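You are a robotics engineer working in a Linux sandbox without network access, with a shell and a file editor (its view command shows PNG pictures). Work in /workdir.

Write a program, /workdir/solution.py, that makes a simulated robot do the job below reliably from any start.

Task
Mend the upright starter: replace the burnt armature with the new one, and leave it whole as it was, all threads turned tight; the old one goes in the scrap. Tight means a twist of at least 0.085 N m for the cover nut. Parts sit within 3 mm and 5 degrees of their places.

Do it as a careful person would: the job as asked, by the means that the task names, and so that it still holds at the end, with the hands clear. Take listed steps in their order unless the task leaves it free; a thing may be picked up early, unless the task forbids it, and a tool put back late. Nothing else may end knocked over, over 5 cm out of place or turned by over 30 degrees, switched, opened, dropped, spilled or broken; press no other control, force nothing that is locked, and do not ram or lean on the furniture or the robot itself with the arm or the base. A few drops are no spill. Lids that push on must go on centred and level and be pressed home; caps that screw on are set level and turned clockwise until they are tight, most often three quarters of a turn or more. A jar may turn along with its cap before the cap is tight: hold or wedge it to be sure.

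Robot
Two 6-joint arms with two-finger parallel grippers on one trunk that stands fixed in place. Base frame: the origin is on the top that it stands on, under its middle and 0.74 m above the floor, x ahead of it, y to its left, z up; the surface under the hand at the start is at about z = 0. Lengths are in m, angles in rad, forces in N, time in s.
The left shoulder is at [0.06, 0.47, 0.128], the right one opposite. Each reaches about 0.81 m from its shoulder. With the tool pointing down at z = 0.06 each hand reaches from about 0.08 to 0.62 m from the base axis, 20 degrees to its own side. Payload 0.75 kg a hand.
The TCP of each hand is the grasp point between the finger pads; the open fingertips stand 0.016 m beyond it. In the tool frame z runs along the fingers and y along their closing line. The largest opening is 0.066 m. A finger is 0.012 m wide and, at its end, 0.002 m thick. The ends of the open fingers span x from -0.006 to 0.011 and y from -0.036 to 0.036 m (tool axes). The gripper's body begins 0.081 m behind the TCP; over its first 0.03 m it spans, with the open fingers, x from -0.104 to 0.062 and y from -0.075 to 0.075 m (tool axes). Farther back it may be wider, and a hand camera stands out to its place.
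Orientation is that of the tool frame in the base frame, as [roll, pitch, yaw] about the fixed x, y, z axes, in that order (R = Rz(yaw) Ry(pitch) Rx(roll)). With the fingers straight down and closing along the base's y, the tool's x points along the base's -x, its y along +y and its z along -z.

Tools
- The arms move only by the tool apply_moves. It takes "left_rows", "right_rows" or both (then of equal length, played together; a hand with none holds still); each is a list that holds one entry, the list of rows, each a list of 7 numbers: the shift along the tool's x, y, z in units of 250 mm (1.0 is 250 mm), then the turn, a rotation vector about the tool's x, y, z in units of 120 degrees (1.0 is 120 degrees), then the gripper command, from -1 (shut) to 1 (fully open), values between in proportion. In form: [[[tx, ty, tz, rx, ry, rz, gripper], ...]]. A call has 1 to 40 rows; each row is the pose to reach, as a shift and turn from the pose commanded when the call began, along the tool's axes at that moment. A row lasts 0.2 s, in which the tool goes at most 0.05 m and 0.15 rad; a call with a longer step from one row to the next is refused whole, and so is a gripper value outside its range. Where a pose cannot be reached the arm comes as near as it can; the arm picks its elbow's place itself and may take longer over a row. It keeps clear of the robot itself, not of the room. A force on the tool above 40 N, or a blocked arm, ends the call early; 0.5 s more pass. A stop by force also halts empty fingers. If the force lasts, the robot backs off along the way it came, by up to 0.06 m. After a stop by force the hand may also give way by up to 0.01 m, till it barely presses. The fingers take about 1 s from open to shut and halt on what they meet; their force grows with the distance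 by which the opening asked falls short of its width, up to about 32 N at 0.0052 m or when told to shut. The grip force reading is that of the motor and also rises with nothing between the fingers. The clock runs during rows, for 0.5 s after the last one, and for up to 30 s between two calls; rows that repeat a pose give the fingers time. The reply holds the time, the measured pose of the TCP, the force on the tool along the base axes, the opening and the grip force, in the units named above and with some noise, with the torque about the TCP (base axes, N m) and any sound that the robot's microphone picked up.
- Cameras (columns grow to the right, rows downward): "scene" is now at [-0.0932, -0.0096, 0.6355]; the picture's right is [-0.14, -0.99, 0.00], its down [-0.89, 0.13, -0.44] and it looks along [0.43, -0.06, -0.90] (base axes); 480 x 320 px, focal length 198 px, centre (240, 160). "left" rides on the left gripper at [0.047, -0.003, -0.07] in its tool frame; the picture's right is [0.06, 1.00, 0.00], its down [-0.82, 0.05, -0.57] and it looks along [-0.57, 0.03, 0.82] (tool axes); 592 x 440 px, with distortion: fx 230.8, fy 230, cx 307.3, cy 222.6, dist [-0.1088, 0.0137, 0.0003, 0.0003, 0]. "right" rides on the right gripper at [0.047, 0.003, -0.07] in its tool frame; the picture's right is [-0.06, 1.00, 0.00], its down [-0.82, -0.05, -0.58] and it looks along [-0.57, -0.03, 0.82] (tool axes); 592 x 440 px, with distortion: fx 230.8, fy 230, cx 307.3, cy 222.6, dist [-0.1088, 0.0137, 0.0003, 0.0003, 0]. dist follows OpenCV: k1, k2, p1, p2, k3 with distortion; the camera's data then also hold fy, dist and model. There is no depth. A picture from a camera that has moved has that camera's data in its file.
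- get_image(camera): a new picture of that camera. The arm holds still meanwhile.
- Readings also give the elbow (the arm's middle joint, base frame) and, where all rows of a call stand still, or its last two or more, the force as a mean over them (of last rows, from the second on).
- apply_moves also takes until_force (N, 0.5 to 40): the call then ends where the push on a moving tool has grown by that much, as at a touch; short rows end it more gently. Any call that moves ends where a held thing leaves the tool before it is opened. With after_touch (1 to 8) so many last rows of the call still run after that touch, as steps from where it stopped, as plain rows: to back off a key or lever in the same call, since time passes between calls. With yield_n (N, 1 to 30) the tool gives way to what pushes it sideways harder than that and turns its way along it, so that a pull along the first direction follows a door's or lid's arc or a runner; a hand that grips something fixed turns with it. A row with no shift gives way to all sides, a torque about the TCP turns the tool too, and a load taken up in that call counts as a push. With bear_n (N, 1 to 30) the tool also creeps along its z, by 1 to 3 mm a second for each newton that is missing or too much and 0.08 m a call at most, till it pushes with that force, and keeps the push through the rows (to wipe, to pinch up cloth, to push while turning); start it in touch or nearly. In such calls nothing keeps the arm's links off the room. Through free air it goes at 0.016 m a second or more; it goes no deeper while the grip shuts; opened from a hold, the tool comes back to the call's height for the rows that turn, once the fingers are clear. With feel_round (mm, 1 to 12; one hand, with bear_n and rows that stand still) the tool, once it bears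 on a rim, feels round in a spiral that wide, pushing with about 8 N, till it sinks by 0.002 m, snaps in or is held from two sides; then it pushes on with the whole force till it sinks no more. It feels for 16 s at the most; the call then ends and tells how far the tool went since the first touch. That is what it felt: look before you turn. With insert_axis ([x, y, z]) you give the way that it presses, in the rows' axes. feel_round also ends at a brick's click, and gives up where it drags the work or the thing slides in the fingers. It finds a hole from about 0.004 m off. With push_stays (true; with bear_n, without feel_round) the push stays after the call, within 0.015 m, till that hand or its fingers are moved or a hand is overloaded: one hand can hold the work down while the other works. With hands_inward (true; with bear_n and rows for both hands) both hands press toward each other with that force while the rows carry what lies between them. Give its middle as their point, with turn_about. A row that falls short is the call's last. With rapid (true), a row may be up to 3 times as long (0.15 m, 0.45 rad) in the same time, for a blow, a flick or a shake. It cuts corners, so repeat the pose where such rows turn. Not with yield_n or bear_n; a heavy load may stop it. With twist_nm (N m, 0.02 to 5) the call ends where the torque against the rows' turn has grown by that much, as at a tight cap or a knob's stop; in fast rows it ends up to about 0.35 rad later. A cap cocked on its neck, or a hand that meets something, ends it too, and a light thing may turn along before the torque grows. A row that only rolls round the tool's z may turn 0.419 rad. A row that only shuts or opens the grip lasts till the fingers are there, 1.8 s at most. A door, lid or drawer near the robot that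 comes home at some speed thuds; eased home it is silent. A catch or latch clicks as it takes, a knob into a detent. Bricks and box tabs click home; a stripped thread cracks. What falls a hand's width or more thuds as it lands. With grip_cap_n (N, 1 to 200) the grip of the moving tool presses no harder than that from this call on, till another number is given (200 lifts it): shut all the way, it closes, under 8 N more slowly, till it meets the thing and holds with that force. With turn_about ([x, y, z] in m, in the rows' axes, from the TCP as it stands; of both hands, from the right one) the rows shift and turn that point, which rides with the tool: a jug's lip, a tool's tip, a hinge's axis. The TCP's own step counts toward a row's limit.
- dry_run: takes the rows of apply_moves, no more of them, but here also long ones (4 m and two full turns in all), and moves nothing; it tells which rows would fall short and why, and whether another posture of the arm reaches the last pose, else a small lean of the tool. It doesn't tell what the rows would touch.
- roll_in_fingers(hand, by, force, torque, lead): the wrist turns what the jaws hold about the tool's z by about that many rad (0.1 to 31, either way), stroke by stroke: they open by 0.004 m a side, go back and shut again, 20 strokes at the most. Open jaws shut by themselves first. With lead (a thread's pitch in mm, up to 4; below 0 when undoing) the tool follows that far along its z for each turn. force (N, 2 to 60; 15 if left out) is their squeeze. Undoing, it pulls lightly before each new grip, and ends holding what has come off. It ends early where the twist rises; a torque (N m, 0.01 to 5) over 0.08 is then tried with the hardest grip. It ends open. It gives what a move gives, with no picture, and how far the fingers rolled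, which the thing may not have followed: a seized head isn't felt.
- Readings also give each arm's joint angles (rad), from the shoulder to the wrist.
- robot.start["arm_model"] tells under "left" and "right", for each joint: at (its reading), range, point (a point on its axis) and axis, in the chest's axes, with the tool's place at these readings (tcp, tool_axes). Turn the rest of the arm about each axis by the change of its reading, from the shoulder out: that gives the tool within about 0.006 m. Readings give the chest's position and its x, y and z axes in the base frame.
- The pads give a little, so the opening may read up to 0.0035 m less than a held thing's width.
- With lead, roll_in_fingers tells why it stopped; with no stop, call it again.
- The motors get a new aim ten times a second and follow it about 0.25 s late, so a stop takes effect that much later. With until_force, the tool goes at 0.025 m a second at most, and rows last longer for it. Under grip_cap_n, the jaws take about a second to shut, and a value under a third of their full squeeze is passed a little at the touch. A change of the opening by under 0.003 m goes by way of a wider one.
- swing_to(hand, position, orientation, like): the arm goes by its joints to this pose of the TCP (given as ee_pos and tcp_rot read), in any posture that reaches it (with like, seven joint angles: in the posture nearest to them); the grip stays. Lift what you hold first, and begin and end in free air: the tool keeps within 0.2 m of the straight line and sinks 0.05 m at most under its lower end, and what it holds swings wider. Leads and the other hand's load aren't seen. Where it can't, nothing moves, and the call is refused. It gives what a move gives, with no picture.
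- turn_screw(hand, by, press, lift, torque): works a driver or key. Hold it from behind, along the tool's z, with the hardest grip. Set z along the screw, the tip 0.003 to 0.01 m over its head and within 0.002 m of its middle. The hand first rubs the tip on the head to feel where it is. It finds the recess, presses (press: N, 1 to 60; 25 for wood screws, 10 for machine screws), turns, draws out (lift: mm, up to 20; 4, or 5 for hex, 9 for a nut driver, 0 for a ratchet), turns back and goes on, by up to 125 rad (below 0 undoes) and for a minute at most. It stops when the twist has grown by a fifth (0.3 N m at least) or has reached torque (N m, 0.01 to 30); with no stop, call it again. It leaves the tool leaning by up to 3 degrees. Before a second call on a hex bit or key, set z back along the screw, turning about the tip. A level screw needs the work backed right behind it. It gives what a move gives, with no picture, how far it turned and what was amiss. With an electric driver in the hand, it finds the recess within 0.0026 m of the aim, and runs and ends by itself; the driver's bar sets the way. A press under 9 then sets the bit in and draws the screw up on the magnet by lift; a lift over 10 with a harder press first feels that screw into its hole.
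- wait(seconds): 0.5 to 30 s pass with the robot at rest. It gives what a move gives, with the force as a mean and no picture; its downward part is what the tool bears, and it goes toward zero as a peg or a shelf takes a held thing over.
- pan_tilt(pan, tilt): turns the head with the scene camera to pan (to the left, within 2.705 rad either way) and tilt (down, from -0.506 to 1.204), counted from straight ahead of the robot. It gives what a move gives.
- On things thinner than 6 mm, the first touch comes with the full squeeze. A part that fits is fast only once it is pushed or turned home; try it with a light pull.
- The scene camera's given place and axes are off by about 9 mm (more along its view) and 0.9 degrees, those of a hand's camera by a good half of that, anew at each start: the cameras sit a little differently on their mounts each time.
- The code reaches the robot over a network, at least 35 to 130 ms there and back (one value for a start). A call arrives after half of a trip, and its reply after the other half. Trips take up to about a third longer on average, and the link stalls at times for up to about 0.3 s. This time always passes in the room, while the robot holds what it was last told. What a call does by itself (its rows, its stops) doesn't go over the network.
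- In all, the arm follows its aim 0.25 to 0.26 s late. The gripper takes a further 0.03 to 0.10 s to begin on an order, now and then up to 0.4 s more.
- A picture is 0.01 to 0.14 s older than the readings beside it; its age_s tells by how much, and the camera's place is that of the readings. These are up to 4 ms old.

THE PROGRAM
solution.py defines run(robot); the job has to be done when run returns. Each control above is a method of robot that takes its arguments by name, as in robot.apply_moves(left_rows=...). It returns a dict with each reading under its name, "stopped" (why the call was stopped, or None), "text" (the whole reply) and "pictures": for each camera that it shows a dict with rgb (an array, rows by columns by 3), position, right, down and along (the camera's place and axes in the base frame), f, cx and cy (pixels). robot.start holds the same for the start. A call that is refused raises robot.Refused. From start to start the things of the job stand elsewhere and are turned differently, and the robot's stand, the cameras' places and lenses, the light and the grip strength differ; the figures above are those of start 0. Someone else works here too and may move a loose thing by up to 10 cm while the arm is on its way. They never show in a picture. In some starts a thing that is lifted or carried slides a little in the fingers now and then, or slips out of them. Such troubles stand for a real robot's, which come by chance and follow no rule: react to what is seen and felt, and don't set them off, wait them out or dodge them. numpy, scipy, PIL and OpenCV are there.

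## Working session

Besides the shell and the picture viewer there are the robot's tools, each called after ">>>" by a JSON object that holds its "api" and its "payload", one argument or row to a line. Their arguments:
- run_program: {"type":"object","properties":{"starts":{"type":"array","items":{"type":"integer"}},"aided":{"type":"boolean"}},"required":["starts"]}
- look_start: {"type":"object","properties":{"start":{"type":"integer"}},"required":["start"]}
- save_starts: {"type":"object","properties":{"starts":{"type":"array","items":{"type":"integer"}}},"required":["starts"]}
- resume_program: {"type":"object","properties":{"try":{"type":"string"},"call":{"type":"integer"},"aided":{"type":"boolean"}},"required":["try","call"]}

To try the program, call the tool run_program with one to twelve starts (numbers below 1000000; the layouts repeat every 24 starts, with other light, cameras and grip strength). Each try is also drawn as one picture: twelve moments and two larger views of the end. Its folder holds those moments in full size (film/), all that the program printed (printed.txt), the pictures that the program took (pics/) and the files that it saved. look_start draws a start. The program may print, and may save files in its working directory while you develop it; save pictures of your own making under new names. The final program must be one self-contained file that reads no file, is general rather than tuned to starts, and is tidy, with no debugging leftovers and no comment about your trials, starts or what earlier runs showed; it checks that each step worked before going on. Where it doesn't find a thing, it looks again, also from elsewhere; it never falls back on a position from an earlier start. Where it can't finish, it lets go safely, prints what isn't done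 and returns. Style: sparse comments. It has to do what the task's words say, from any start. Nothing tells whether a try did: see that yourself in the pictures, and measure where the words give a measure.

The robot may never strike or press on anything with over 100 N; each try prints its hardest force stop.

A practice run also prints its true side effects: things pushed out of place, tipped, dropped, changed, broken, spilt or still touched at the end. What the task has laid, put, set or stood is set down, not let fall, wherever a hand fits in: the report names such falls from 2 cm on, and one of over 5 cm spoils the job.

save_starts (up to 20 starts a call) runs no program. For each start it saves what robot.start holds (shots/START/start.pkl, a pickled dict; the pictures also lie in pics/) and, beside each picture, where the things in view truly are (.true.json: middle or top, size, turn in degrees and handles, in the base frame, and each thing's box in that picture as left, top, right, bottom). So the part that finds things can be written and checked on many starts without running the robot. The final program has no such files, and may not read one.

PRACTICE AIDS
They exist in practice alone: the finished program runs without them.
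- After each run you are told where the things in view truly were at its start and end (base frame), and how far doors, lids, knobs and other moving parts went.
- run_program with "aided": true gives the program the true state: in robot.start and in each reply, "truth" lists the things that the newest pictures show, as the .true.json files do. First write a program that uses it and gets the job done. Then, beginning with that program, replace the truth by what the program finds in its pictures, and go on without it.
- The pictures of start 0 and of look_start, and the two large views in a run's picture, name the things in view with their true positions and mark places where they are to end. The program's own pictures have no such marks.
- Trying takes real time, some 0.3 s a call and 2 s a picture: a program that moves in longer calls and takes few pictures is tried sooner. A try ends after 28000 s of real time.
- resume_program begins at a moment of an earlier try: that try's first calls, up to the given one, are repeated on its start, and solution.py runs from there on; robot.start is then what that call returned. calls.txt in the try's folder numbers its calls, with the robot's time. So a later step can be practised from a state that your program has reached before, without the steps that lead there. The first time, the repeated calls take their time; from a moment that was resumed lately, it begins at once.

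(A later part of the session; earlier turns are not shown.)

```bash
cd /workdir; ls; ls src; wc -l src/*.py | tail -40; cat src/mk.sh
```

```text
__pycache__
pics
runs
shots
solution.py
src
start0
tmp
tools
a_base.py
b_shape.py
c_view.py
d_arm.py
dev.py
e10.py
e11.py
e7.py
e8.py
e9.py
e_room.py
f_job.py
g_job.py
mk.sh
moved.py
old
st.py
state.py
t12.py
t13.py
t14.py
t15.py
t16.py
t17.py
t18.py
t19.py
t20.py
t21.py
t22.py
t23.py
t24.py
t4.py
t7.py
t9.py
tl.py
util.py
   108 src/a_base.py
   256 src/b_shape.py
   224 src/c_view.py
   293 src/d_arm.py
    68 src/dev.py
    20 src/e10.py
    24 src/e11.py
    25 src/e7.py
     9 src/e8.py
    29 src/e9.py
   127 src/e_room.py
   223 src/f_job.py
   529 src/g_job.py
    12 src/moved.py
     4 src/st.py
     1 src/state.py
    18 src/t12.py
    42 src/t13.py
    17 src/t14.py
     5 src/t15.py
     7 src/t16.py
    12 src/t17.py
     7 src/t18.py
     4 src/t19.py
     7 src/t20.py
     6 src/t21.py
    16 src/t22.py
    10 src/t23.py
    14 src/t24.py
    22 src/t4.py
    17 src/t7.py
    29 src/t9.py
    32 src/tl.py
    25 src/util.py
  2242 total
#!/bin/bash
cd /workdir/src; cat a_base.py b_shape.py c_view.py d_arm.py e_room.py f_job.py $(ls g_job.py 2>/dev/null) dev.py "$@" > ../solution.py; python -m py_compile ../solution.py
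```

```bash
cd /workdir/src; cat a_base.py b_shape.py
```

```text
"""Replace the burnt armature of the upright starter.

Poses are 4x4 matrices in the base frame; shapes are drawn in millimetres.
"""
from contextlib import suppress
from copy import copy
from itertools import islice, product

import cv2
import numpy as np
from scipy.linalg import block_diag
from scipy.spatial.transform import Rotation

MM = 0.001
DEG = np.pi / 180
X, Y, Z = np.eye(3)
DOWN = np.diag([-1.0, 1.0, -1.0])


class Trouble(Exception):
    """A step did not work."""


# ---------------------------------------------------------------- geometry

def rot(v):
    return cv2.Rodrigues(np.array(v, float))[0]


def rotvec(R):
    return Rotation.from_matrix(R).as_rotvec()


def pose(t=(0, 0, 0), R=np.eye(3)):
    T = np.eye(4)
    T[:3, :3], T[:3, 3] = R, t
    return T


def inv(T):
    return pose(-T[:3, :3].T @ T[:3, 3], T[:3, :3].T)


def apply(T, points):
    return np.asarray(points) @ T[:3, :3].T + T[:3, 3]


def nudge(T, d):
    """T shifted by d[:3] and turned about its origin by d[3:], in the outer frame."""
    return pose(T[:3, 3] + d[:3], rot(d[3:]) @ T[:3, :3])


def gap(A, B):
    """The nudge that takes A to B."""
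    return np.r_[B[:3, 3] - A[:3, 3], rotvec(B[:3, :3] @ A[:3, :3].T)]


def raised(T, height):
    return pose(height * Z) @ T


def spin(angle):
    return pose(R=rot(angle * Z))


def heading(v):
    return np.arctan2(v[1], v[0])


def wrap(angle, period=2 * np.pi):
    return (angle + period / 2) % period - period / 2


def norm(v):
    return np.linalg.norm(v, axis=-1)


def first(items):
    return items[0]


def root(covariance):
    values, vectors = np.linalg.eigh(covariance)
    return vectors * np.sqrt(np.maximum(values, 1e-14))


def spread(shift, turn):
    """Covariance of a nudge from its standard deviations."""
    return np.diag(np.r_[np.ones(3) * shift, np.ones(3) * turn] ** 2)


def turned(covariance, R):
    B = block_diag(R, R)
    return B @ covariance @ B.T


def pivoted(covariance, lever):
    """Covariance of a nudge about a point, as seen at another that lies lever from it."""
    B = np.eye(6)
    B[:3, 3:] = np.cross(np.eye(3), lever).T
    return B @ covariance @ B.T


def flat(T):
    """The nearest pose that stands level on the table."""
    return pose(T[:3, 3] * [1, 1, 0]) @ spin(heading(T[:3, 0]))


# ---------------------------------------------------------------- shapes

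class Shape:
    """Convex solids that hide things, edges to be matched and patches of colour."""

    def __init__(self, *parts):
        self.solids, self.edges, self.sides, self.patches = [], [], [], []
        for shape, T in parts:
            R, t = T[:3, :3], T[:3, 3]
            self.solids += [(N @ R.T, d + N @ R.T @ t) for N, d in shape.solids]
            self.edges += [(apply(T, P), D @ R.T) for P, D in shape.edges]
            self.sides += [(apply(T, P), R @ axis, r) for P, axis, r in shape.sides]
            self.patches += [(apply(T, P), colour, w) for P, colour, w in shape.patches]

    def ring(self, r, z, x=0, y=0):
        n = int(12 + 1.8 * r)
        a = (np.arange(n) + 0.5) * 2 * np.pi / n
        radial = np.c_[np.cos(a), np.sin(a), 0 * a]
        self.edges.append(((r * radial + [x, y, z]) * MM, np.cross(Z, radial)))

    def line(self, a, b, pitch=6):
        a, b = np.array(a, float), np.array(b, float)
        n = max(2, int(norm(b - a) / pitch))
        t = np.arange(1, n + 1)[:, None] / (n + 1)
        self.edges.append(((a + t * (b - a)) * MM, np.tile((b - a) / norm(b - a), (n, 1))))

    def cylinder(self, r, z0, z1, x=0, y=0, r1=None, edges="bts", pitch=4):
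        """edges: which of the bottom rim, top rim and sides show."""
        r1 = r if r1 is None else r1
        a = np.arange(20) * np.pi / 10
        N = np.c_[np.cos(a), np.sin(a), np.full(20, (r - r1) / (z1 - z0))]
        d = np.r_[N @ [x, y, z0] + 0.985 * r - 0.15, z1 - 0.2, -z0 - 0.2]
        self.solids.append((np.vstack([N, Z, -Z]), d * MM))
        if "b" in edges:
            self.ring(r, z0, x, y)
        if "t" in edges:
            self.ring(r1, z1, x, y)
        if "s" in edges:
            self.flanks(r, z0, z1, x, y, pitch)

    def flanks(self, r, z0, z1, x=0, y=0, pitch=4):
        z = np.linspace(z0, z1, max(2, int((z1 - z0) / pitch)) + 2)[1:-1]
        self.sides.append((np.c_[0 * z + x, 0 * z + y, z] * MM, Z, r * MM))

    def prism(self, corners, z0, z1, edges="bts", pitch=6):
        corners = np.array(corners, float)
        following = np.roll(corners, -1, 0)
        N = np.cross(np.c_[following - corners, np.zeros(len(corners))], Z)
        N /= norm(N)[:, None]
        d = np.r_[(N[:, :2] * corners).sum(1), z1, -z0] - 0.2
        self.solids.append((np.vstack([N, Z, -Z]), d * MM))
        for a, b in zip(corners, following):
            for key, ends in (("b", ([*a, z0], [*b, z0])), ("t", ([*a, z1], [*b, z1])),
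                              ("s", ([*a, z0], [*a, z1]))):
                if key in edges:
                    self.line(*ends, pitch)

    def box(self, xs, ys, z0, z1, **options):
        (x0, x1), (y0, y1) = sorted(xs), sorted(ys)
        self.prism([(x0, y0), (x1, y0), (x1, y1), (x0, y1)], z0, z1, **options)

    def patch(self, colour, points, weight=1.0):
        self.patches.append((np.array(points, float).reshape(-1, 3) * MM, colour, weight))

    def points(self):
        return np.vstack([part[0] for part in self.edges + self.sides])

    def size(self):
        return norm(self.points()).max()

    def outline(self, eye):
        """Points on all edges, with their directions, for an eye at this place."""
        edges = list(self.edges)
        for P, axis, r in self.sides:
            out = eye - P[0]
            out = out - axis * (out @ axis)
            cos = min(r / norm(out), 1)
            out /= norm(out)
            for sign in (-1, 1):
                radial = cos * out + sign * np.sqrt(1 - cos * cos) * np.cross(axis, out)
                edges.append((P + r * radial, np.tile(axis, (len(P), 1))))
        return np.vstack([e[0] for e in edges]), np.vstack([e[1] for e in edges])

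    def hides(self, eye, points):
        hidden = np.zeros(len(points), bool)
        rays = points - eye
        for N, d in self.solids:
            rate = rays @ N.T
            t = (d - N @ eye) / np.where(abs(rate) < 1e-12, 1e-12, rate)
            hidden |= np.where(rate < 0, t, 0).max(1) < np.where(rate >= 0, t, 1).min(1).clip(max=1)
        return hidden


def lattice(xs, ys, zs):
    return np.stack(np.meshgrid(xs, ys, zs), -1).reshape(-1, 3)


def circle(r, z, n=12, x=0):
    a = np.arange(n) * 2 * np.pi / n
    return np.c_[x + r * np.cos(a), r * np.sin(a), np.full(n, z)]


STUD_X, STUD_TOP = 35, 157
PLATE_Z, COVER_Z, NUT_Z, ARMATURE_Z = 114, 117, 145, 28


def housing_shape():
    s = Shape()
    s.box((-75, 75), (-58, 58), 0, 10.5, edges="bt")
    s.cylinder(26, 35, 57.5, edges="bs")
    s.cylinder(26, 57.5, PLATE_Z)
    for k in (-1, 1):
        s.cylinder(2.4, 56, STUD_TOP, x=k * STUD_X, edges="s", pitch=5)
        s.box((-9.7, 9.7), (k * 20, k * 50), 34, 44)
        s.box((-11.3, 11.3), (k * 29, k * 52), 10.5, 34)
        s.box((k * 20, k * 41.6), (-6.4, 6.4), 46, 56)
    grid = lattice(np.arange(-98, 99, 7), np.arange(-80.5, 81, 7), 10.6)
    inside = (abs(grid[:, 0]) < 75) & (abs(grid[:, 1]) < 58)
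    s.patch("blue", grid[inside], 0.3)
    s.patch("blue", grid[~inside], -0.3)
    return s


def plate_shape():
    s = Shape()
    s.cylinder(26, 0, 3, edges="bt")
    s.ring(12.5, 3)
    for k in (-1, 1):
        s.box((-5, 5), (k * 13, k * 21.4), 3, 12, edges="t", pitch=2.5)
        s.cylinder(6.8, 0, 3, x=k * STUD_X, edges="bt")
        s.box((k * 24, k * 31), (-4.9, 4.9), 0, 3, edges="t")
    s.patch("maroon", lattice([-18, 18], [-11, 0, 11], 1.5), 1)
    s.patch("maroon", lattice([-28, 28, -35, 35], 0, 1.5), 0.7)
    s.patch("maroon", lattice([-26, 0, 26], [-33, 33], 1.5), -1)
    return s


def cover_shape():
    s = Shape()
    s.cylinder(26, 0, 26)
    s.cylinder(26, 26, 28, r1=24, edges="t")
    s.cylinder(9, 28, 32.5)
    s.cylinder(9, 32.5, 34, r1=7.5, edges="t")
    for k in (-1, 1):
        s.cylinder(7, 20, 28, x=k * STUD_X)
        s.box((k * 24, k * 31), (-5.5, 5.5), 20, 28, edges="bt")
    s.patch("grey", circle(18, 20, 10), 0.6)
    s.patch("grey", lattice([-29, 29, -38, 38], 0, 24), 0.6)
    s.patch("grey", lattice([-30, 0, 30], [-38, 38], 20), -0.6)
    return s


def nut_shape():
    s = Shape()
    s.cylinder(7, 0, 1.3, edges="b")
    s.cylinder(5.8, 1.3, 14, edges="ts", pitch=2.5)
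    s.ring(2.7, 14)
    s.ring(2.7, 0)
    s.patch("brass", np.vstack([circle(4.2, 13, 8), circle(3.5, 5, 4)]), 1.5)
    s.patch("brass", lattice([-11, 11], [-11, 11], [-4, 18]), -1)
    return s


def armature_shape(new):
    s = Shape()
    s.cylinder(4.8, 0.3, 12.4, pitch=3)
    s.cylinder(4.6, 12.4, 34, edges="s")
    s.cylinder(12, 34, 43, r1=17, edges="")
    s.cylinder(17.6, 43, 75.6, edges="bt")
    s.flanks(18.3, 43, 75.6, pitch=2.5)
    s.cylinder(16.8, 75.6, 81, r1=16, edges="")
    s.cylinder(16, 81, 84.2, r1=12, edges="")
    s.cylinder(10.9, 84.7, 100.5, pitch=2.5)
    s.cylinder(10.9, 100.5, 102, r1=9.4, edges="t")
    s.cylinder(4, 102, 112.7, pitch=2)
    s.patch("grey", lattice(0, 0, [5, 11, 17, 23, 29, 108]), 0.7)
    s.patch("grey", lattice(0, [-19, 19], [5, 15, 25]), -0.5)
    s.patch("grey", lattice(0, [-30, 30], [45, 60, 75]), -0.5)
    if new:
        s.patch("grey", lattice([0, -7], [-7, 7], [50, 60, 70]), 0.5)
        s.patch("copper", lattice([0, -5], [-5, 5], [81, 87, 93, 99]), 0.8)
        s.patch("copper", lattice(-5, [-8, 0, 8], 39), 0.4)
    else:
        s.patch("dark", lattice([0, -7], [-9, 9], [42, 52, 62, 72]), 0.5)
        s.patch("dark", lattice(0, [-4, 4], [82, 90, 98]), 0.5)
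    return s


def block_shape():
    s = Shape()
    s.box((-62, 62), (-22, 22), 4, 40, edges="t", pitch=4)
    s.box((-62, 62), (-36, 36), 0, 4, edges="t", pitch=4)
    for k in (-1, 1):
        s.ring(5.5, 40, k * 32)
    s.patch("pale", lattice([-55, -45, -18, -6, 6, 18, 45, 55], [-15, 0, 15], 40), 1)
    s.patch("pale", lattice(np.arange(-54, 55, 12), [-60, 60], 20), -0.5)
    s.patch("pale", lattice([-78, 78], [-15, 0, 15], 20), -0.5)
    return s


def tray_shape():
    s = Shape()
    s.box((-80, 80), (-55, 55), 0, 4, edges="")
    for k in (-1, 1):
        s.box((-80, 80), (k * 51, k * 55), 0, 35, edges="")
        s.box((k * 76, k * 80), (-55, 55), 0, 35, edges="")
        s.line((-72, k * 55, 35), (72, k * 55, 35), 4)
        s.line((k * 80, -47, 35), (k * 80, 47, 35), 4)
    grid = lattice(np.arange(-104, 105, 16), np.arange(-77, 78, 14), 30)
    inside = (abs(grid[:, 0]) < 80) & (abs(grid[:, 1]) < 55)
    s.patch("red", grid[inside], 0.5)
    s.patch("red", grid[~inside], -0.5)
    return s


def leaflet_shape():
    """Its foot is the y axis, and it leans back toward x."""
    s = Shape()
    face, back = np.array([-265, 0, 134]) / 297, np.array([265, 0, 59]) / 271.5
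    s.solids.append((np.array([face, back, Y, -Y, -Z, Z]), np.array([0, 188.4, 210, 210, 0, 265]) * MM))
    corners = np.array([(1, -210, 2), (1, 210, 2), (135, 210, 267), (135, -210, 267)]) + face
    for a, b in zip(corners, np.roll(corners, -1, 0)):
        s.line(a, b, 12)
    y, up = lattice(np.arange(-234, 235, 26), np.arange(-39, 200, 26), 0)[:, :2].T
    grid, inside = np.c_[up.clip(0) * 0.45 + up.clip(max=0), y, up.clip(0) * 0.89], (abs(y) < 210) & (up > 0)
    s.patch("white", grid[inside], 0.4)
    s.patch("table", grid[~inside & (up < 80)], 0.6)
    return s


def finger_shape(opening):
    s = Shape()
    for k in (-1, 1):
        def at(x, y, z):
            return x, k * (y + opening / 2 / MM), z
        s.line(at(-3.4, 0.45, 11), at(-22.8, 5.9, -42), 3.5)
        s.line(at(7, 0, 16.65), at(-1.5, -0.15, 16.35), 1.5)
        s.line(at(9.4, 1.4, 13.8), at(14.4, 11.8, -10.6), 2.5)
    return s


HOUSING, PLATE, COVER, NUT = housing_shape(), plate_shape(), cover_shape(), nut_shape()
NEW, BURNT = armature_shape(new=True), armature_shape(new=False)
BLOCK, TRAY, LEAFLET = block_shape(), tray_shape(), leaflet_shape()


def tipped(angle, x, z):
    return pose(np.array([x, 0, z]) * MM, rot(angle * DEG * Y))


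UPRIGHT, LYING = np.eye(4), tipped(90, -57, 18.3)
NUT_RESTS = [UPRIGHT, tipped(98, -7, 7), tipped(180, 0, 14)]
# Let go of like this, a nut falls upright, or else on its side.
NUT_LEANS = [tipped(16, 0, 2), tipped(120, -6, 12)]
```

```bash
cd /workdir/src; cat c_view.py
```

```text
# ---------------------------------------------------------------- pictures

class Picture:
    def __init__(self, data):
        self.rgb = np.ascontiguousarray(data["rgb"])
        self.size = np.array(self.rgb.shape[1::-1])
        self.f = np.array([data["f"], data.get("fy", data["f"])])
        self.centre = np.array([data["cx"], data["cy"]])
        self.dist = np.array(data.get("dist", np.zeros(5)), float)
        u, _, v = np.linalg.svd(np.array([data["right"], data["down"], data["along"]]).T)
        self.camera = pose(data["position"], u @ v)
        r, g, b = self.rgb.astype(np.float32).transpose(2, 0, 1)
        self.tones = cv2.GaussianBlur(np.dstack([0.3 * r + 0.59 * g + 0.11 * b, b - r, g - (r + b) / 2]), (0, 0), 0.6)
        self.blocked = np.zeros(self.rgb.shape[:2], np.uint8)
        self.blockers = Shape()
        self.maps = {}

    def project(self, P):
        depth = np.maximum(P[..., 2], 1e-3)
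        x, y = (P[..., 0] / depth).clip(-2.5, 2.5), (P[..., 1] / depth).clip(-2.5, 2.5)
        k1, k2, p1, p2, k3 = self.dist
        r = x * x + y * y
        d = 1 + r * (k1 + r * (k2 + r * k3))
        return np.stack([x * d + 2 * p1 * x * y + p2 * (r + 2 * x * x),
                         y * d + p1 * (r + 2 * y * y) + 2 * p2 * x * y], -1) * self.f + self.centre

    def block_fingers(self, mount, opening):
        hull = np.array([(-3, -0.6, 17.5), (10, -0.6, 17.5), (-3, 3, 17.5), (10, 3, 17.5), (-25, 5.5, -45),
                         (-25, 25, -45), (15.5, 13.5, -12), (21, 26, -45), (21, 5.5, -45)]) * MM
        for k in (-1, 1):
            ends = apply(inv(mount), (hull + opening / 2 * Y) * [1, k, 1])
            cv2.fillConvexPoly(self.blocked, cv2.convexHull(self.project(ends).astype(np.int32)), 1)
        self.blocked = cv2.dilate(self.blocked, np.ones((7, 7), np.uint8))

    def behind(self, shape, T):
        """The same picture without what this shape at T (base frame) hides."""
        other = copy(self)
        other.blockers = Shape((self.blockers, np.eye(4)), (shape, inv(self.camera) @ T))
        return other

    def shows(self, P):
        uv = self.project(P)
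        u, v = uv.clip(0, self.size - 1).round().astype(int).T
        inside = ((uv > 4) & (uv < self.size - 5)).all(1) & (P[:, 2] > 0.02)
        return inside & (self.blocked[v, u] == 0) & ~self.blockers.hides(np.zeros(3), P)

    def contour(self, shape, T):
        """Visible edge points of a shape at T (camera frame), their pixels and normals."""
        eye = inv(T)[:3, 3]
        P, D = shape.outline(eye)
        Q = apply(T, P)
        uv = self.project(Q)
        along = self.project(apply(T, P + 1e-4 * D)) - uv
        length = norm(along)
        ok = self.shows(Q) & (length * Q[:, 2] > 0.25e-4 * self.f[0])
        ok[ok] = ~shape.hides(eye, P[ok])
        return Q[ok], uv[ok], along[ok, ::-1] * [1, -1] / length[ok, None]

    def slopes(self, P, origin, normals):
        """Pixels along the normals per unit of nudge about origin."""
        uv = self.project(P)
        g = np.stack([((self.project(P + 1e-5 * e) - uv) * normals).sum(1) for e in (X, Y, Z)], 1) / 1e-5
        return np.c_[g, np.cross(P - origin, g)]

    def ridges(self, uv, normals, reach):
        """Offsets and strengths of the edges that cross each normal."""
        s = np.arange(-reach - 1, reach + 1.01, 0.5)
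        profile = 0
        for k in (-1, 0, 1):
            at = (uv + k * normals[:, ::-1] * [-1, 1])[:, None] + s[:, None] * normals[:, None]
            profile = profile + cv2.remap(self.tones, at.astype(np.float32), None, cv2.INTER_CUBIC,
                                          borderMode=cv2.BORDER_REPLICATE) / 3
        m = norm(profile[:, 2:] - profile[:, :-2])
        a, b, c = m[:, :-2], m[:, 1:-1], m[:, 2:]
        peak = (b >= c) & (b > a)
        offset = s[2:-2] + 0.25 * (a - c) / np.minimum(a - 2 * b + c, -1e-6) * peak
        return offset, peak * ((b - 2.5) / 10).clip(0, 2) ** 0.7

    def colour(self, name):
        """How far each pixel is of this colour, from -1 to 1. The table sets the white balance."""
        if "tint" not in self.maps:
            r, g, b = np.log(cv2.GaussianBlur(self.rgb, (0, 0), 0.8).astype(np.float32) + 8).transpose(2, 0, 1)
            tint = np.dstack([r - g, g - b, g])
            wood = (abs(r - b - 0.6) < 0.3) & (abs(r - g - 0.72 * (g - b)) < 0.15) & (g > 4)
            table = np.median(tint[wood], axis=0) if wood.mean() > 0.03 else np.float32([0.23, 0.33, 4.7])
            self.maps["tint"] = tint - table
        if name not in self.maps:
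            u, v, light = self.maps["tint"].transpose(2, 0, 1)
            least = np.minimum
            value = {"blue": lambda: -0.75 - u - v,
                     "grey": lambda: 0.37 - abs(u + v + 0.47),
                     "white": lambda: least(-0.25 - u - v, light - 0.1),
                     "pale": lambda: least(0.25 - abs(u + v), light - 0.2),
                     "dark": lambda: least(0.37 - abs(u + v + 0.47), -0.15 - light),
                     "red": lambda: u - v - 0.55,
                     "maroon": lambda: least(u - v - 0.22, 0.8 - u + v),
                     "copper": lambda: least(u + v - 0.12, 0.35 - abs(u - v - 0.08)),
                     "brass": lambda: least(v - 0.27, 0.32 - u),
                     "table": lambda: least(0.17 - np.hypot(u, v), 0.55 - abs(light + 0.2))}[name]()
            self.maps[name] = (5 * value).clip(-1, 1) * (1 - self.blocked)
        return self.maps[name]

    def plain(self):
        """Where there is nothing but table."""
        slope = np.hypot(*(norm(cv2.Sobel(self.tones, cv2.CV_32F, *d, scale=1 / 8)) for d in ((1, 0), (0, 1))))
        return np.float32((self.colour("table") > -0.4) & (slope < 0.065 * (self.tones[..., 0] + 10)))

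    def sample(self, image, P):
        uv = self.project(P).astype(np.float32)
        rows = uv.reshape(-1, *uv.shape[-2:])
        return np.vstack([cv2.remap(image, rows[i:i + 30000], None, cv2.INTER_LINEAR)
                          for i in range(0, len(rows), 30000)]).reshape(uv.shape[:-1])

    def colours(self, shape, T):
        """The patches of a shape at T that show: points, colour map and weight."""
        eye, found = inv(T)[:3, 3], []
        for P, colour, weight in shape.patches:
            nearer = P + 0.02 * (eye - P) / norm(eye - P)[:, None]
            P = apply(T, P[~shape.hides(eye, nearer)])
            P = P[~self.blockers.hides(np.zeros(3), P)]
            if len(P):
                found.append((P, self.colour(colour), weight))
        return found

    def likeness(self, shape, T):
        """How well the colours fit, from -1 to 1."""
        terms = [(self.sample(image, P[self.shows(P)]), w) for P, image, w in self.colours(shape, T) if self.shows(P).any()]
        return sum(w * v.sum() for v, w in terms) / max(sum(abs(w) * len(v) for v, w in terms), 1)

    def edge_maps(self):
        """Edge strength for eight directions of the normal."""
        if "edges" not in self.maps:
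            gx, gy = (cv2.Sobel(self.tones, cv2.CV_32F, *d, scale=1 / 8) for d in ((1, 0), (0, 1)))
            m = np.stack([norm(gx * np.cos(a) + gy * np.sin(a)) for a in np.arange(8, dtype=np.float32) * np.pi / 8])
            whole = np.sqrt(m[0] ** 2 + m[4] ** 2) + 1e-3
            self.maps["edges"] = ((m / whole) ** 6 - 0.25) * whole / (whole + 6) * (1 - self.blocked)
        return self.maps["edges"]


def seek(picture, shape, T, covariance, tries=300):
    """Coarse search for a shape near T (camera frame), by edges and colours."""
    L = root(covariance)
    rng = np.random.default_rng(0)
    mean, scatter = np.zeros(6), np.eye(6)
    for _ in range(14):
        here = nudge(T, L @ mean)
        P, _, normals = picture.contour(shape, here)
        if len(P) < 6:
            break
        reach = np.sqrt(np.mean(norm(picture.slopes(P, here[:3, 3], normals) @ L @ root(scatter)) ** 2))
        bins = np.round(heading(normals.T) * 8 / np.pi).astype(int) % 8
        terms = [(P[bins == k], picture.edge_maps()[k], 2.0) for k in set(bins)]
        terms += picture.colours(shape, here)
        ys = mean + rng.standard_normal((tries, 6)) @ root(scatter).T
        ds = ys @ L.T
        Rs = Rotation.from_rotvec(ds[:, 3:]).as_matrix()
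        score = -0.5 * (ys ** 2).sum(1)
        for Q, image, weight in terms:
            if len(Q):
                local = apply(inv(here), Q) @ T[:3, :3].T
                soft = cv2.GaussianBlur(image, (0, 0), float(np.clip(0.3 * reach, 0.6, 6)))
                moved = local @ Rs.transpose(0, 2, 1) + (T[:3, 3] + ds[:, :3])[:, None]
                score += weight * picture.sample(soft, moved).sum(1)
        best = ys[np.argsort(-score)[:tries // 10]]
        mean, scatter = best.mean(0), 1.3 * np.cov(best.T) + 0.15 * scatter
        if reach < 1:
            break
    return nudge(T, L @ mean)


def refine(picture, shape, T, covariance, start=None, widths=(2.5, 1.8, 1.2, 0.8, 0.6)):
    """Fit a shape's edges. Gives pose, covariance and how well they match, from 0 to 1."""
    L = root(covariance)
    y = np.zeros(6) if start is None else np.linalg.solve(L, gap(T, start))
    H, share = np.eye(6), 0.0
    for width in widths:
        here = nudge(T, L @ y)
        P, uv, normals = picture.contour(shape, here)
        if len(P) < 6:
            return T, covariance, 0.0
        J = picture.slopes(P, here[:3, 3], normals) @ L
        offset, strength = picture.ridges(uv, normals, np.ceil(2.5 * width + 1))
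        y0 = y
        for _ in range(4):
            miss = offset - (J @ (y - y0))[:, None]
            p = strength * np.exp(-0.5 * (miss / width) ** 2)
            total = p.sum(1) + 0.25
            weight = p.sum(1) / total / max(width, 0.9) ** 2
            H = np.eye(6) + J.T @ (weight[:, None] * J)
            y = y + np.linalg.solve(H, J.T @ ((p * miss).sum(1) / total / max(width, 0.9) ** 2) - y)
        share = np.mean((strength.clip(0, 1) * np.exp(-0.5 * (miss / 0.6) ** 2)).max(1))
    return nudge(T, L @ y), L @ np.linalg.inv(H) @ L.T, share


def match(picture, shape, T, covariance, wide=True):
    """Fit a shape near T, all in the base frame. Gives its pose and how well the edges match."""
    view = inv(picture.camera)
    T, covariance = view @ T, turned(covariance, view[:3, :3])
    found, _, share = refine(picture, shape, T, covariance, seek(picture, shape, T, covariance) if wide else None)
    return picture.camera @ found, share


def hunt(picture, shape, rests, places, slack, yaws=np.arange(24) * 15 * DEG, tries=4):
    """Search places on the table for a shape in any of its rests. Gives a score and the pose."""
    view, guesses = inv(picture.camera), []
    for rest in rests:
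        for yaw in yaws:
            T, score = spin(yaw) @ rest, 0
            for P, colour, weight in shape.patches:
                every = len(P) // 40 + 1
                Q = apply(view, places)[:, None] + apply(T, P[::every]) @ view[:3, :3].T
                score = score + every * weight * picture.sample(picture.colour(colour), Q).sum(1)
            guesses += [(score[i], pose(places[i]) @ T) for i in np.argsort(-score)[:3]]
    guesses.sort(key=first, reverse=True)
    best = (-1, None)
    for _ in range(tries):
        if guesses:
            T = guesses[0][1]
            guesses = [g for g in guesses if norm(gap(T, g[1]) * [50, 50, 50, 2, 2, 2]) > 1]
            T, share = match(picture, shape, T, spread([0.006, 0.006, slack], [0.5 * DEG, 0.5 * DEG, 10 * DEG]))
            best = max(best, ((share + picture.likeness(shape, view @ T)) / 2, T), key=first)
    return best
```

```bash
cd /workdir/src; cat d_arm.py
```

```text
# ---------------------------------------------------------------- arms

LOW = np.array([-3.054, -1.815, 0.45, -3.054, 0.2, -3.054]) + 0.04
HIGH = np.array([3.054, 1.221, 3.106, 3.054, 2.199, 3.054]) - 0.04
UPPER, FORE, HAND = np.array([0.05955, 0, 0.3]), 0.3, 0.19974
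OPEN, EMPTY, TIP = 0.066, 0.0025, 0.016
SAG = np.array([0, 0.0044, 0.0048, 0.02, 0.02, 0.02])
PARK = np.array([0.1, -0.3, 1.4, 0, 1.9, 0])
MOUNTS = {"left": pose((0.04725, -0.0028, -0.0701), rot(np.array([-28.10, -26.46, 83.65]) * DEG)),
          "right": pose((0.04725, 0.00285, -0.0701), rot(np.array([-26.87, -28.54, 90.21]) * DEG))}

# What the readings don't tell of an arm, as standard deviations: joint zeros, camera mount,
# shoulder's place, bending under its weight, and what is left at the present posture.
ERRORS = np.r_[[0.9 * DEG] * 3, [3 * DEG] * 3, [5.5 * MM] * 3, [0.6 * DEG] * 3, [3 * MM] * 3,
               0.0004, 0.005, [0.4 * MM] * 3, [0.1 * DEG] * 3]
ZEROS, MOUNT, SHOULDER, BENDING, LOCAL = slice(0, 6), slice(6, 12), slice(12, 15), slice(15, 17), slice(17, 23)


class Belief:
    """Kalman filter over the starter's place and the errors of both arms."""

    def __init__(self):
        self.x = np.zeros(3 + 2 * len(ERRORS))
        self.P = np.diag(np.r_[1, 1, 1, ERRORS, ERRORS] ** 2)

    def starter(self):
        return pose((self.x[0], self.x[1], 0), rot(self.x[2] * Z))

    def place_starter(self, T, shift, turn):
        self.x[:3] = T[0, 3], T[1, 3], heading(T[:3, 0])
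        self.P[:3], self.P[:, :3] = 0, 0
        self.P[:3, :3] = np.diag([shift, shift, turn]) ** 2

    def doubt_starter(self, shift, turn):
        self.P[:3, :3] += np.diag([shift, shift, turn]) ** 2

    def linearise(self, predict, states):
        T = predict()
        H = np.zeros((6, len(self.x)))
        for i in states:
            self.x[i] += 1e-5
            H[:, i] = gap(T, predict()) / 1e-5
            self.x[i] -= 1e-5
        return T, H

    def learn(self, H, prior, innovation, posterior):
        K = self.P @ H.T @ np.linalg.inv(prior)
        self.x += K @ innovation
        self.P -= K @ (prior - posterior) @ K.T


class Arm:
    def __init__(self, job, side):
        self.job, self.side = job, side
        self.sign = -1 if side == "left" else 1
        self.shoulder = np.array([0.06, -0.47 * self.sign, 0.128])
        self.states = 3 + np.arange(len(ERRORS)) + len(ERRORS) * (side == "right")
        self.q, self.load = None, 0.0
        self.read(job.robot.start)
        self.command = self.chain(self.q)[0]
        self.grip = OPEN
        self.held = self.style = self.hold = None
        # Each joint stops short of its command by bias +- band, after the way it came.
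        self.friction = np.array([np.zeros(6), [7, 10, 9, 2.5, 2, 6]]).T * 1e-3
        self.doubt = np.tile(np.diag([4e-3, 2e-3]) ** 2, (6, 1, 1))

    def chain(self, q):
        """Nominal tool pose, Jacobian and the torques of the arm's weight."""
        R, p, up = np.eye(3), self.shoulder, self.sign * Z
        axes, points = np.zeros((2, 6, 3))
        for j, (axis, link) in enumerate(((up, 0 * Z), (Y, UPPER), (Y, FORE * Z), (up, 0 * Z), (Y, 0 * Z), (up, HAND * Z))):
            axes[j], points[j] = R @ axis, p
            R = R @ rot(q[j] * axis)
            p = p + R @ link
        weight = np.zeros(6)
        for mass, at, n in ((0.8, 0.2 * points[1] + 0.8 * points[2], 2), (0.75, 0.45 * points[2] + 0.55 * points[3], 3),
                            (0.85, points[3] + R @ [-0.005, 0, 0.075], 5)):
            lever = at - points[:n]
            weight[:n] += 9.81 * mass * (axes[:n, 1] * lever[:, 0] - axes[:n, 0] * lever[:, 1])
        return pose(p, R), np.vstack([np.cross(axes, p - points).T, axes.T]), weight

    def nominal_joints(self, T):
        d = T[:3, 3] - HAND * T[:3, 2] - self.shoulder
        upper, slant = norm(UPPER), np.arctan2(UPPER[0], UPPER[2])
        bend = np.arccos(np.clip((d @ d - upper ** 2 - FORE ** 2) / (2 * upper * FORE), -1, 1))
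        q2 = np.arctan2(norm(d[:2]), d[2]) - np.arctan2(FORE * np.sin(bend), upper + FORE * np.cos(bend)) - slant
        W = (rot(heading(d) * Z) @ rot((q2 + bend + slant) * Y)).T @ T[:3, :3]
        return np.array([self.sign * heading(d), q2, bend + slant, self.sign * heading(W[:, 2]),
                         np.arccos(W[2, 2].clip(-1, 1)), self.sign * np.arctan2(W[2, 1], -W[2, 0])])

    def tool(self, q=None):
        """Where the tool truly is at these readings."""
        q = self.q if q is None else q
        e = self.job.belief.x[self.states]
        return nudge(pose(e[SHOULDER]) @ self.chain(q + self.unread(q))[0], e[LOCAL])

    def unread(self, q):
        e, (_, J, weight) = self.job.belief.x[self.states], self.chain(q)
        return e[ZEROS] + (e[BENDING] + [0.0004, 0.007]).repeat(3) * (weight - self.load * J[2])

    def mount(self):
        return nudge(MOUNTS[self.side], self.job.belief.x[self.states[MOUNT]])

    def joints(self, T):
        """The readings at which the tool is truly at T."""
        e = self.job.belief.x[self.states]
        q = self.nominal_joints(pose(-e[SHOULDER]) @ nudge(T, -e[LOCAL]))
        return wrap(q - self.unread(q))

    def reaches(self, *poses, margin=0.0):
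        qs = np.array([self.joints(T) for T in poses])
        return (qs > LOW + margin).all() and (qs < HIGH - margin).all() and (abs(np.diff(qs, axis=0)) < 2.5).all()

    def drawn_up(self, q, angle):
        """These readings with the shoulder drawn back, and the tool turned no more than need be."""
        T, U = self.chain(q)[0], self.chain(q - angle * np.eye(6)[1])[0]
        kept = self.nominal_joints(pose(apply(U, -HAND * Z) + HAND * T[:3, 2], T[:3, :3]))
        return (q + wrap(kept - q)).clip(np.minimum(q, LOW), np.maximum(q, HIGH))

    def read(self, reply):
        get = lambda key: np.array(reply[f"{self.side}_{key}"], float)
        q = np.delete(get("joint angles"), 2)
        T, J, _ = self.chain(q)
        told = pose(get("ee_pos"), Rotation.from_euler("xyz", get("tcp_rot")).as_matrix())
        w = np.array([3, 3, 3, 1, 1, 1])
        A = w[:, None] * J
        q += np.linalg.solve(A.T @ A + np.eye(6), A.T @ (w * gap(T, told)))
        if self.q is not None:
            belief, local = self.job.belief, self.states[LOCAL]
            keep = np.exp(-norm((q - self.q) * [1, 1, 1, 1, 1, 0.3]) / 0.6)
            belief.x[local] *= keep
            belief.P[local] *= keep
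            belief.P[:, local] *= keep
            belief.P[local, local] += (1 - keep ** 2) * ERRORS[LOCAL] ** 2
        self.q, self.opening, self.squeeze = q, float(get("opening")), float(get("finger_force"))
        self.twist = get("torque")[2]

    def bias(self, q):
        _, J, weight = self.chain(q)
        return self.friction[:, 0] - np.array([0, 0.003, 0, 0, 0, 0]) * (weight - 5.5) + self.load * SAG * J[2]

    def sync(self, q=None):
        """Give the arm an absolute command, which later rows count from."""
        q = self.q if q is None else q
        q = q + self.bias(q)
        self.command = self.chain(q)[0]
        self.job.call("swing_to", hand=self.side, position=self.command[:3, 3].tolist(),
                      orientation=Rotation.from_matrix(self.command[:3, :3]).as_euler("xyz").tolist(),
                      like=np.insert(q, 2, 0).tolist())

    def play(self, rows, **options):
        """Rows are nudges of the commanded pose along the tool's axes. Gives whether a twist ended them."""
        grip = 2 * self.grip / OPEN - 1
        rows = [[*(d[:3] / 0.25).tolist(), *(d[3:] / (120 * DEG)).tolist(), grip] for d in rows]
        stopped = self.job.call("apply_moves", **{f"{self.side}_rows": [rows]}, **options)["stopped"]
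        if stopped:
            self.sync()
            if "torque grew" not in stopped:
                raise Trouble(f"the {self.side} arm was {stopped.split(';')[0]}")
        return bool(stopped)

    def send(self, commands):
        """Play commanded joint angles, one to a row."""
        poses = []
        for q in commands:
            last, T = poses[-1] if poses else self.command, self.chain(q)[0]
            d = gap(last, T)
            n = int(max(norm(d[:3]) / 0.049, norm(d[3:]) / 0.147)) + 1
            poses += [nudge(last, d * (i + 1) / n) for i in range(n)]
        while poses:
            rows = []
            for T in poses[:40]:
                d = gap(np.eye(4), inv(self.command) @ T)
                if norm(d[3:]) > 2.05:
                    break
                rows.append(d)
            self.play(rows)
            self.command, poses = poses[len(rows) - 1], poses[len(rows):]

    def follow(self, path, free=True, relax=True):
        """Take the joints along a path, leading each by its friction."""
        start, at = self.q, self.q.copy()
        way, run = np.zeros(6), np.zeros(6)
        commands = []
        for q in path:
            moving = abs(q - at) > 0.0005
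            new = np.where(moving, np.sign(q - at), way)
            run = np.where(new == way, run, 0) + abs(q - at) * moving
            way, at = new, np.where(moving, q, at)
            commands.append(at + self.bias(at) + way * self.friction[:, 1])
        commands += [commands[-1]] * 2 + [at + self.bias(at)] * relax
        self.send(commands)
        self.job.note(self, start, at, way, run, commands[-2], free)
        if free:
            self.adapt(at - self.q, way, run, norm((at - start)[:5]))

    def adapt(self, short, way, run, distance):
        for j in np.flatnonzero(way):
            self.doubt[j] += np.diag([3e-3, 1e-3]) ** 2 * min(distance + 0.03, 1)
            h = np.array([1, way[j]])
            noise = 1e-3 + 2e-3 * min(run[j] / 0.2, 1)
            gain = self.doubt[j] @ h / (h @ self.doubt[j] @ h + noise ** 2)
            self.friction[j] += gain * np.clip(short[j], -0.008, 0.008)
            self.friction[j, 1] = self.friction[j, 1].clip(0.0005, 0.025)
            self.doubt[j] -= np.outer(gain, h @ self.doubt[j])

    def line(self, A, B, step):
        d = gap(A, B)
        n = int(max(norm(d[:3]) / step, norm(d[3:]) / min(0.12, 10 * step))) + 1
        poses = [nudge(A, d * (i + 1) / n) for i in range(n)]
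        if not self.reaches(A, *poses, margin=-0.03):
            raise Trouble(f"the {self.side} arm doesn't reach")
        return [self.joints(T) for T in poses]

    def glide(self, *poses, step=0.01, **options):
        """Move the tool along straight lines."""
        poses = [self.tool(), *poses]
        self.follow([q for A, B in zip(poses, poses[1:]) for q in self.line(A, B, step)], **options)

    def lower(self, depth, step=0.004, lag=0.0065, clear=0.0):
        """Go straight down until the tool stalls or trails by lag. Over a clear stretch, a stall is only friction."""
        top, slack = self.tool(), 0.0015
        for down in np.linspace(0, depth, int(depth / step) + 2)[1:]:
            before = self.tool()[2, 3]
            self.glide(raised(top, -down), step=step / 2.5, free=False, relax=False)
            behind = self.tool()[2, 3] - top[2, 3] + down
            self.job.trace(self, "lower", raised(top, -down))
            stalled = before - self.tool()[2, 3] < 0.001
            if behind - slack > (0.008 if down - behind < clear else 0.0022 if stalled else lag):
                break
            slack = max(min(slack, behind), -0.0015)

    def relax(self):
        self.send([self.q + self.bias(self.q)] * 2)

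    def arc(self, a, b):
        """Joint angles from a to b, easing in and out."""
        poses = [self.chain(a + (b - a) * t)[0] for t in np.linspace(0, 1, 9)]
        steps = np.array([gap(A, B) for A, B in zip(poses, poses[1:])])
        n = int(8 * max(norm(steps[:, :3]).max() / 0.04, norm(steps[:, 3:]).max() / 0.125)) + 1
        t = np.cumsum([0.3, 0.7] + [1] * (n - 1) + [0.6, 0.25, 0.1])
        return [a + (b - a) * k for k in t / t[-1]]

    def swing(self, *stops):
        stops = [self.q, *stops]
        self.follow([q for a, b in zip(stops, stops[1:]) if norm(b - a) > 1e-4 for q in self.arc(a, b)])

    def settle(self, T, point=(0, 0, TIP), within=0.3 * MM, height=1 * MM, twist=0.5 * DEG):
        """Bring the tool to T, and this point of it within a fine tolerance."""
        goal = apply(T, point)
        for _ in range(8):
            now = self.tool()
            miss, turn = goal - apply(now, point), gap(now, T)[3:]
            if abs(miss[2]) > height or norm(miss[:2]) > 2.5 * MM or norm(turn[:2]) > 1.2 * DEG or abs(turn[2]) > 3 * DEG:
                self.follow([self.joints(T)])
            elif norm(miss[:2]) > within or abs(turn[2]) > twist:
                J = self.chain(self.q)[1][:, 3:]
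                A = np.vstack([(J[:3] + np.cross(J[3:].T, now[:3, :3] @ point).T)[:2], J[5] * 0.05])
                step = np.linalg.solve(A.T @ A + 1e-5 * np.eye(3), A.T @ np.r_[miss[:2], turn[2] * 0.05])
                self.follow([self.q + np.r_[0, 0, 0, step]])
            else:
                return True
        return False

    def roll(self, angle, step=0.4, **options):
        """Turn the last joint alone, clockwise as the tool sees it."""
        calls = int(abs(angle) / step / 38) + 1
        angle /= calls
        n = int(abs(angle) / step) + 1
        for _ in range(calls):
            self.command = self.command @ spin(angle)
            if self.play([np.r_[np.zeros(5), angle * min(i + 1, n) / n] for i in range(n + 1)], **options):
                return True
        return False

    def rolled(self):
        return self.sign * self.q[5]

    def fingers(self, opening, force=200):
        self.grip = float(opening)
        self.play(np.zeros((2, 6)), grip_cap_n=force)

    def burden(self):
        """Points of the held part, in the tool frame."""
        return apply(self.hold, self.held.shape.points()[::2]) if self.held else np.zeros((0, 3))

    def look(self):
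        picture = self.job.picture(self.side)
        picture.camera = self.tool() @ self.mount()
        picture.block_fingers(self.mount(), self.opening)
        return picture
```

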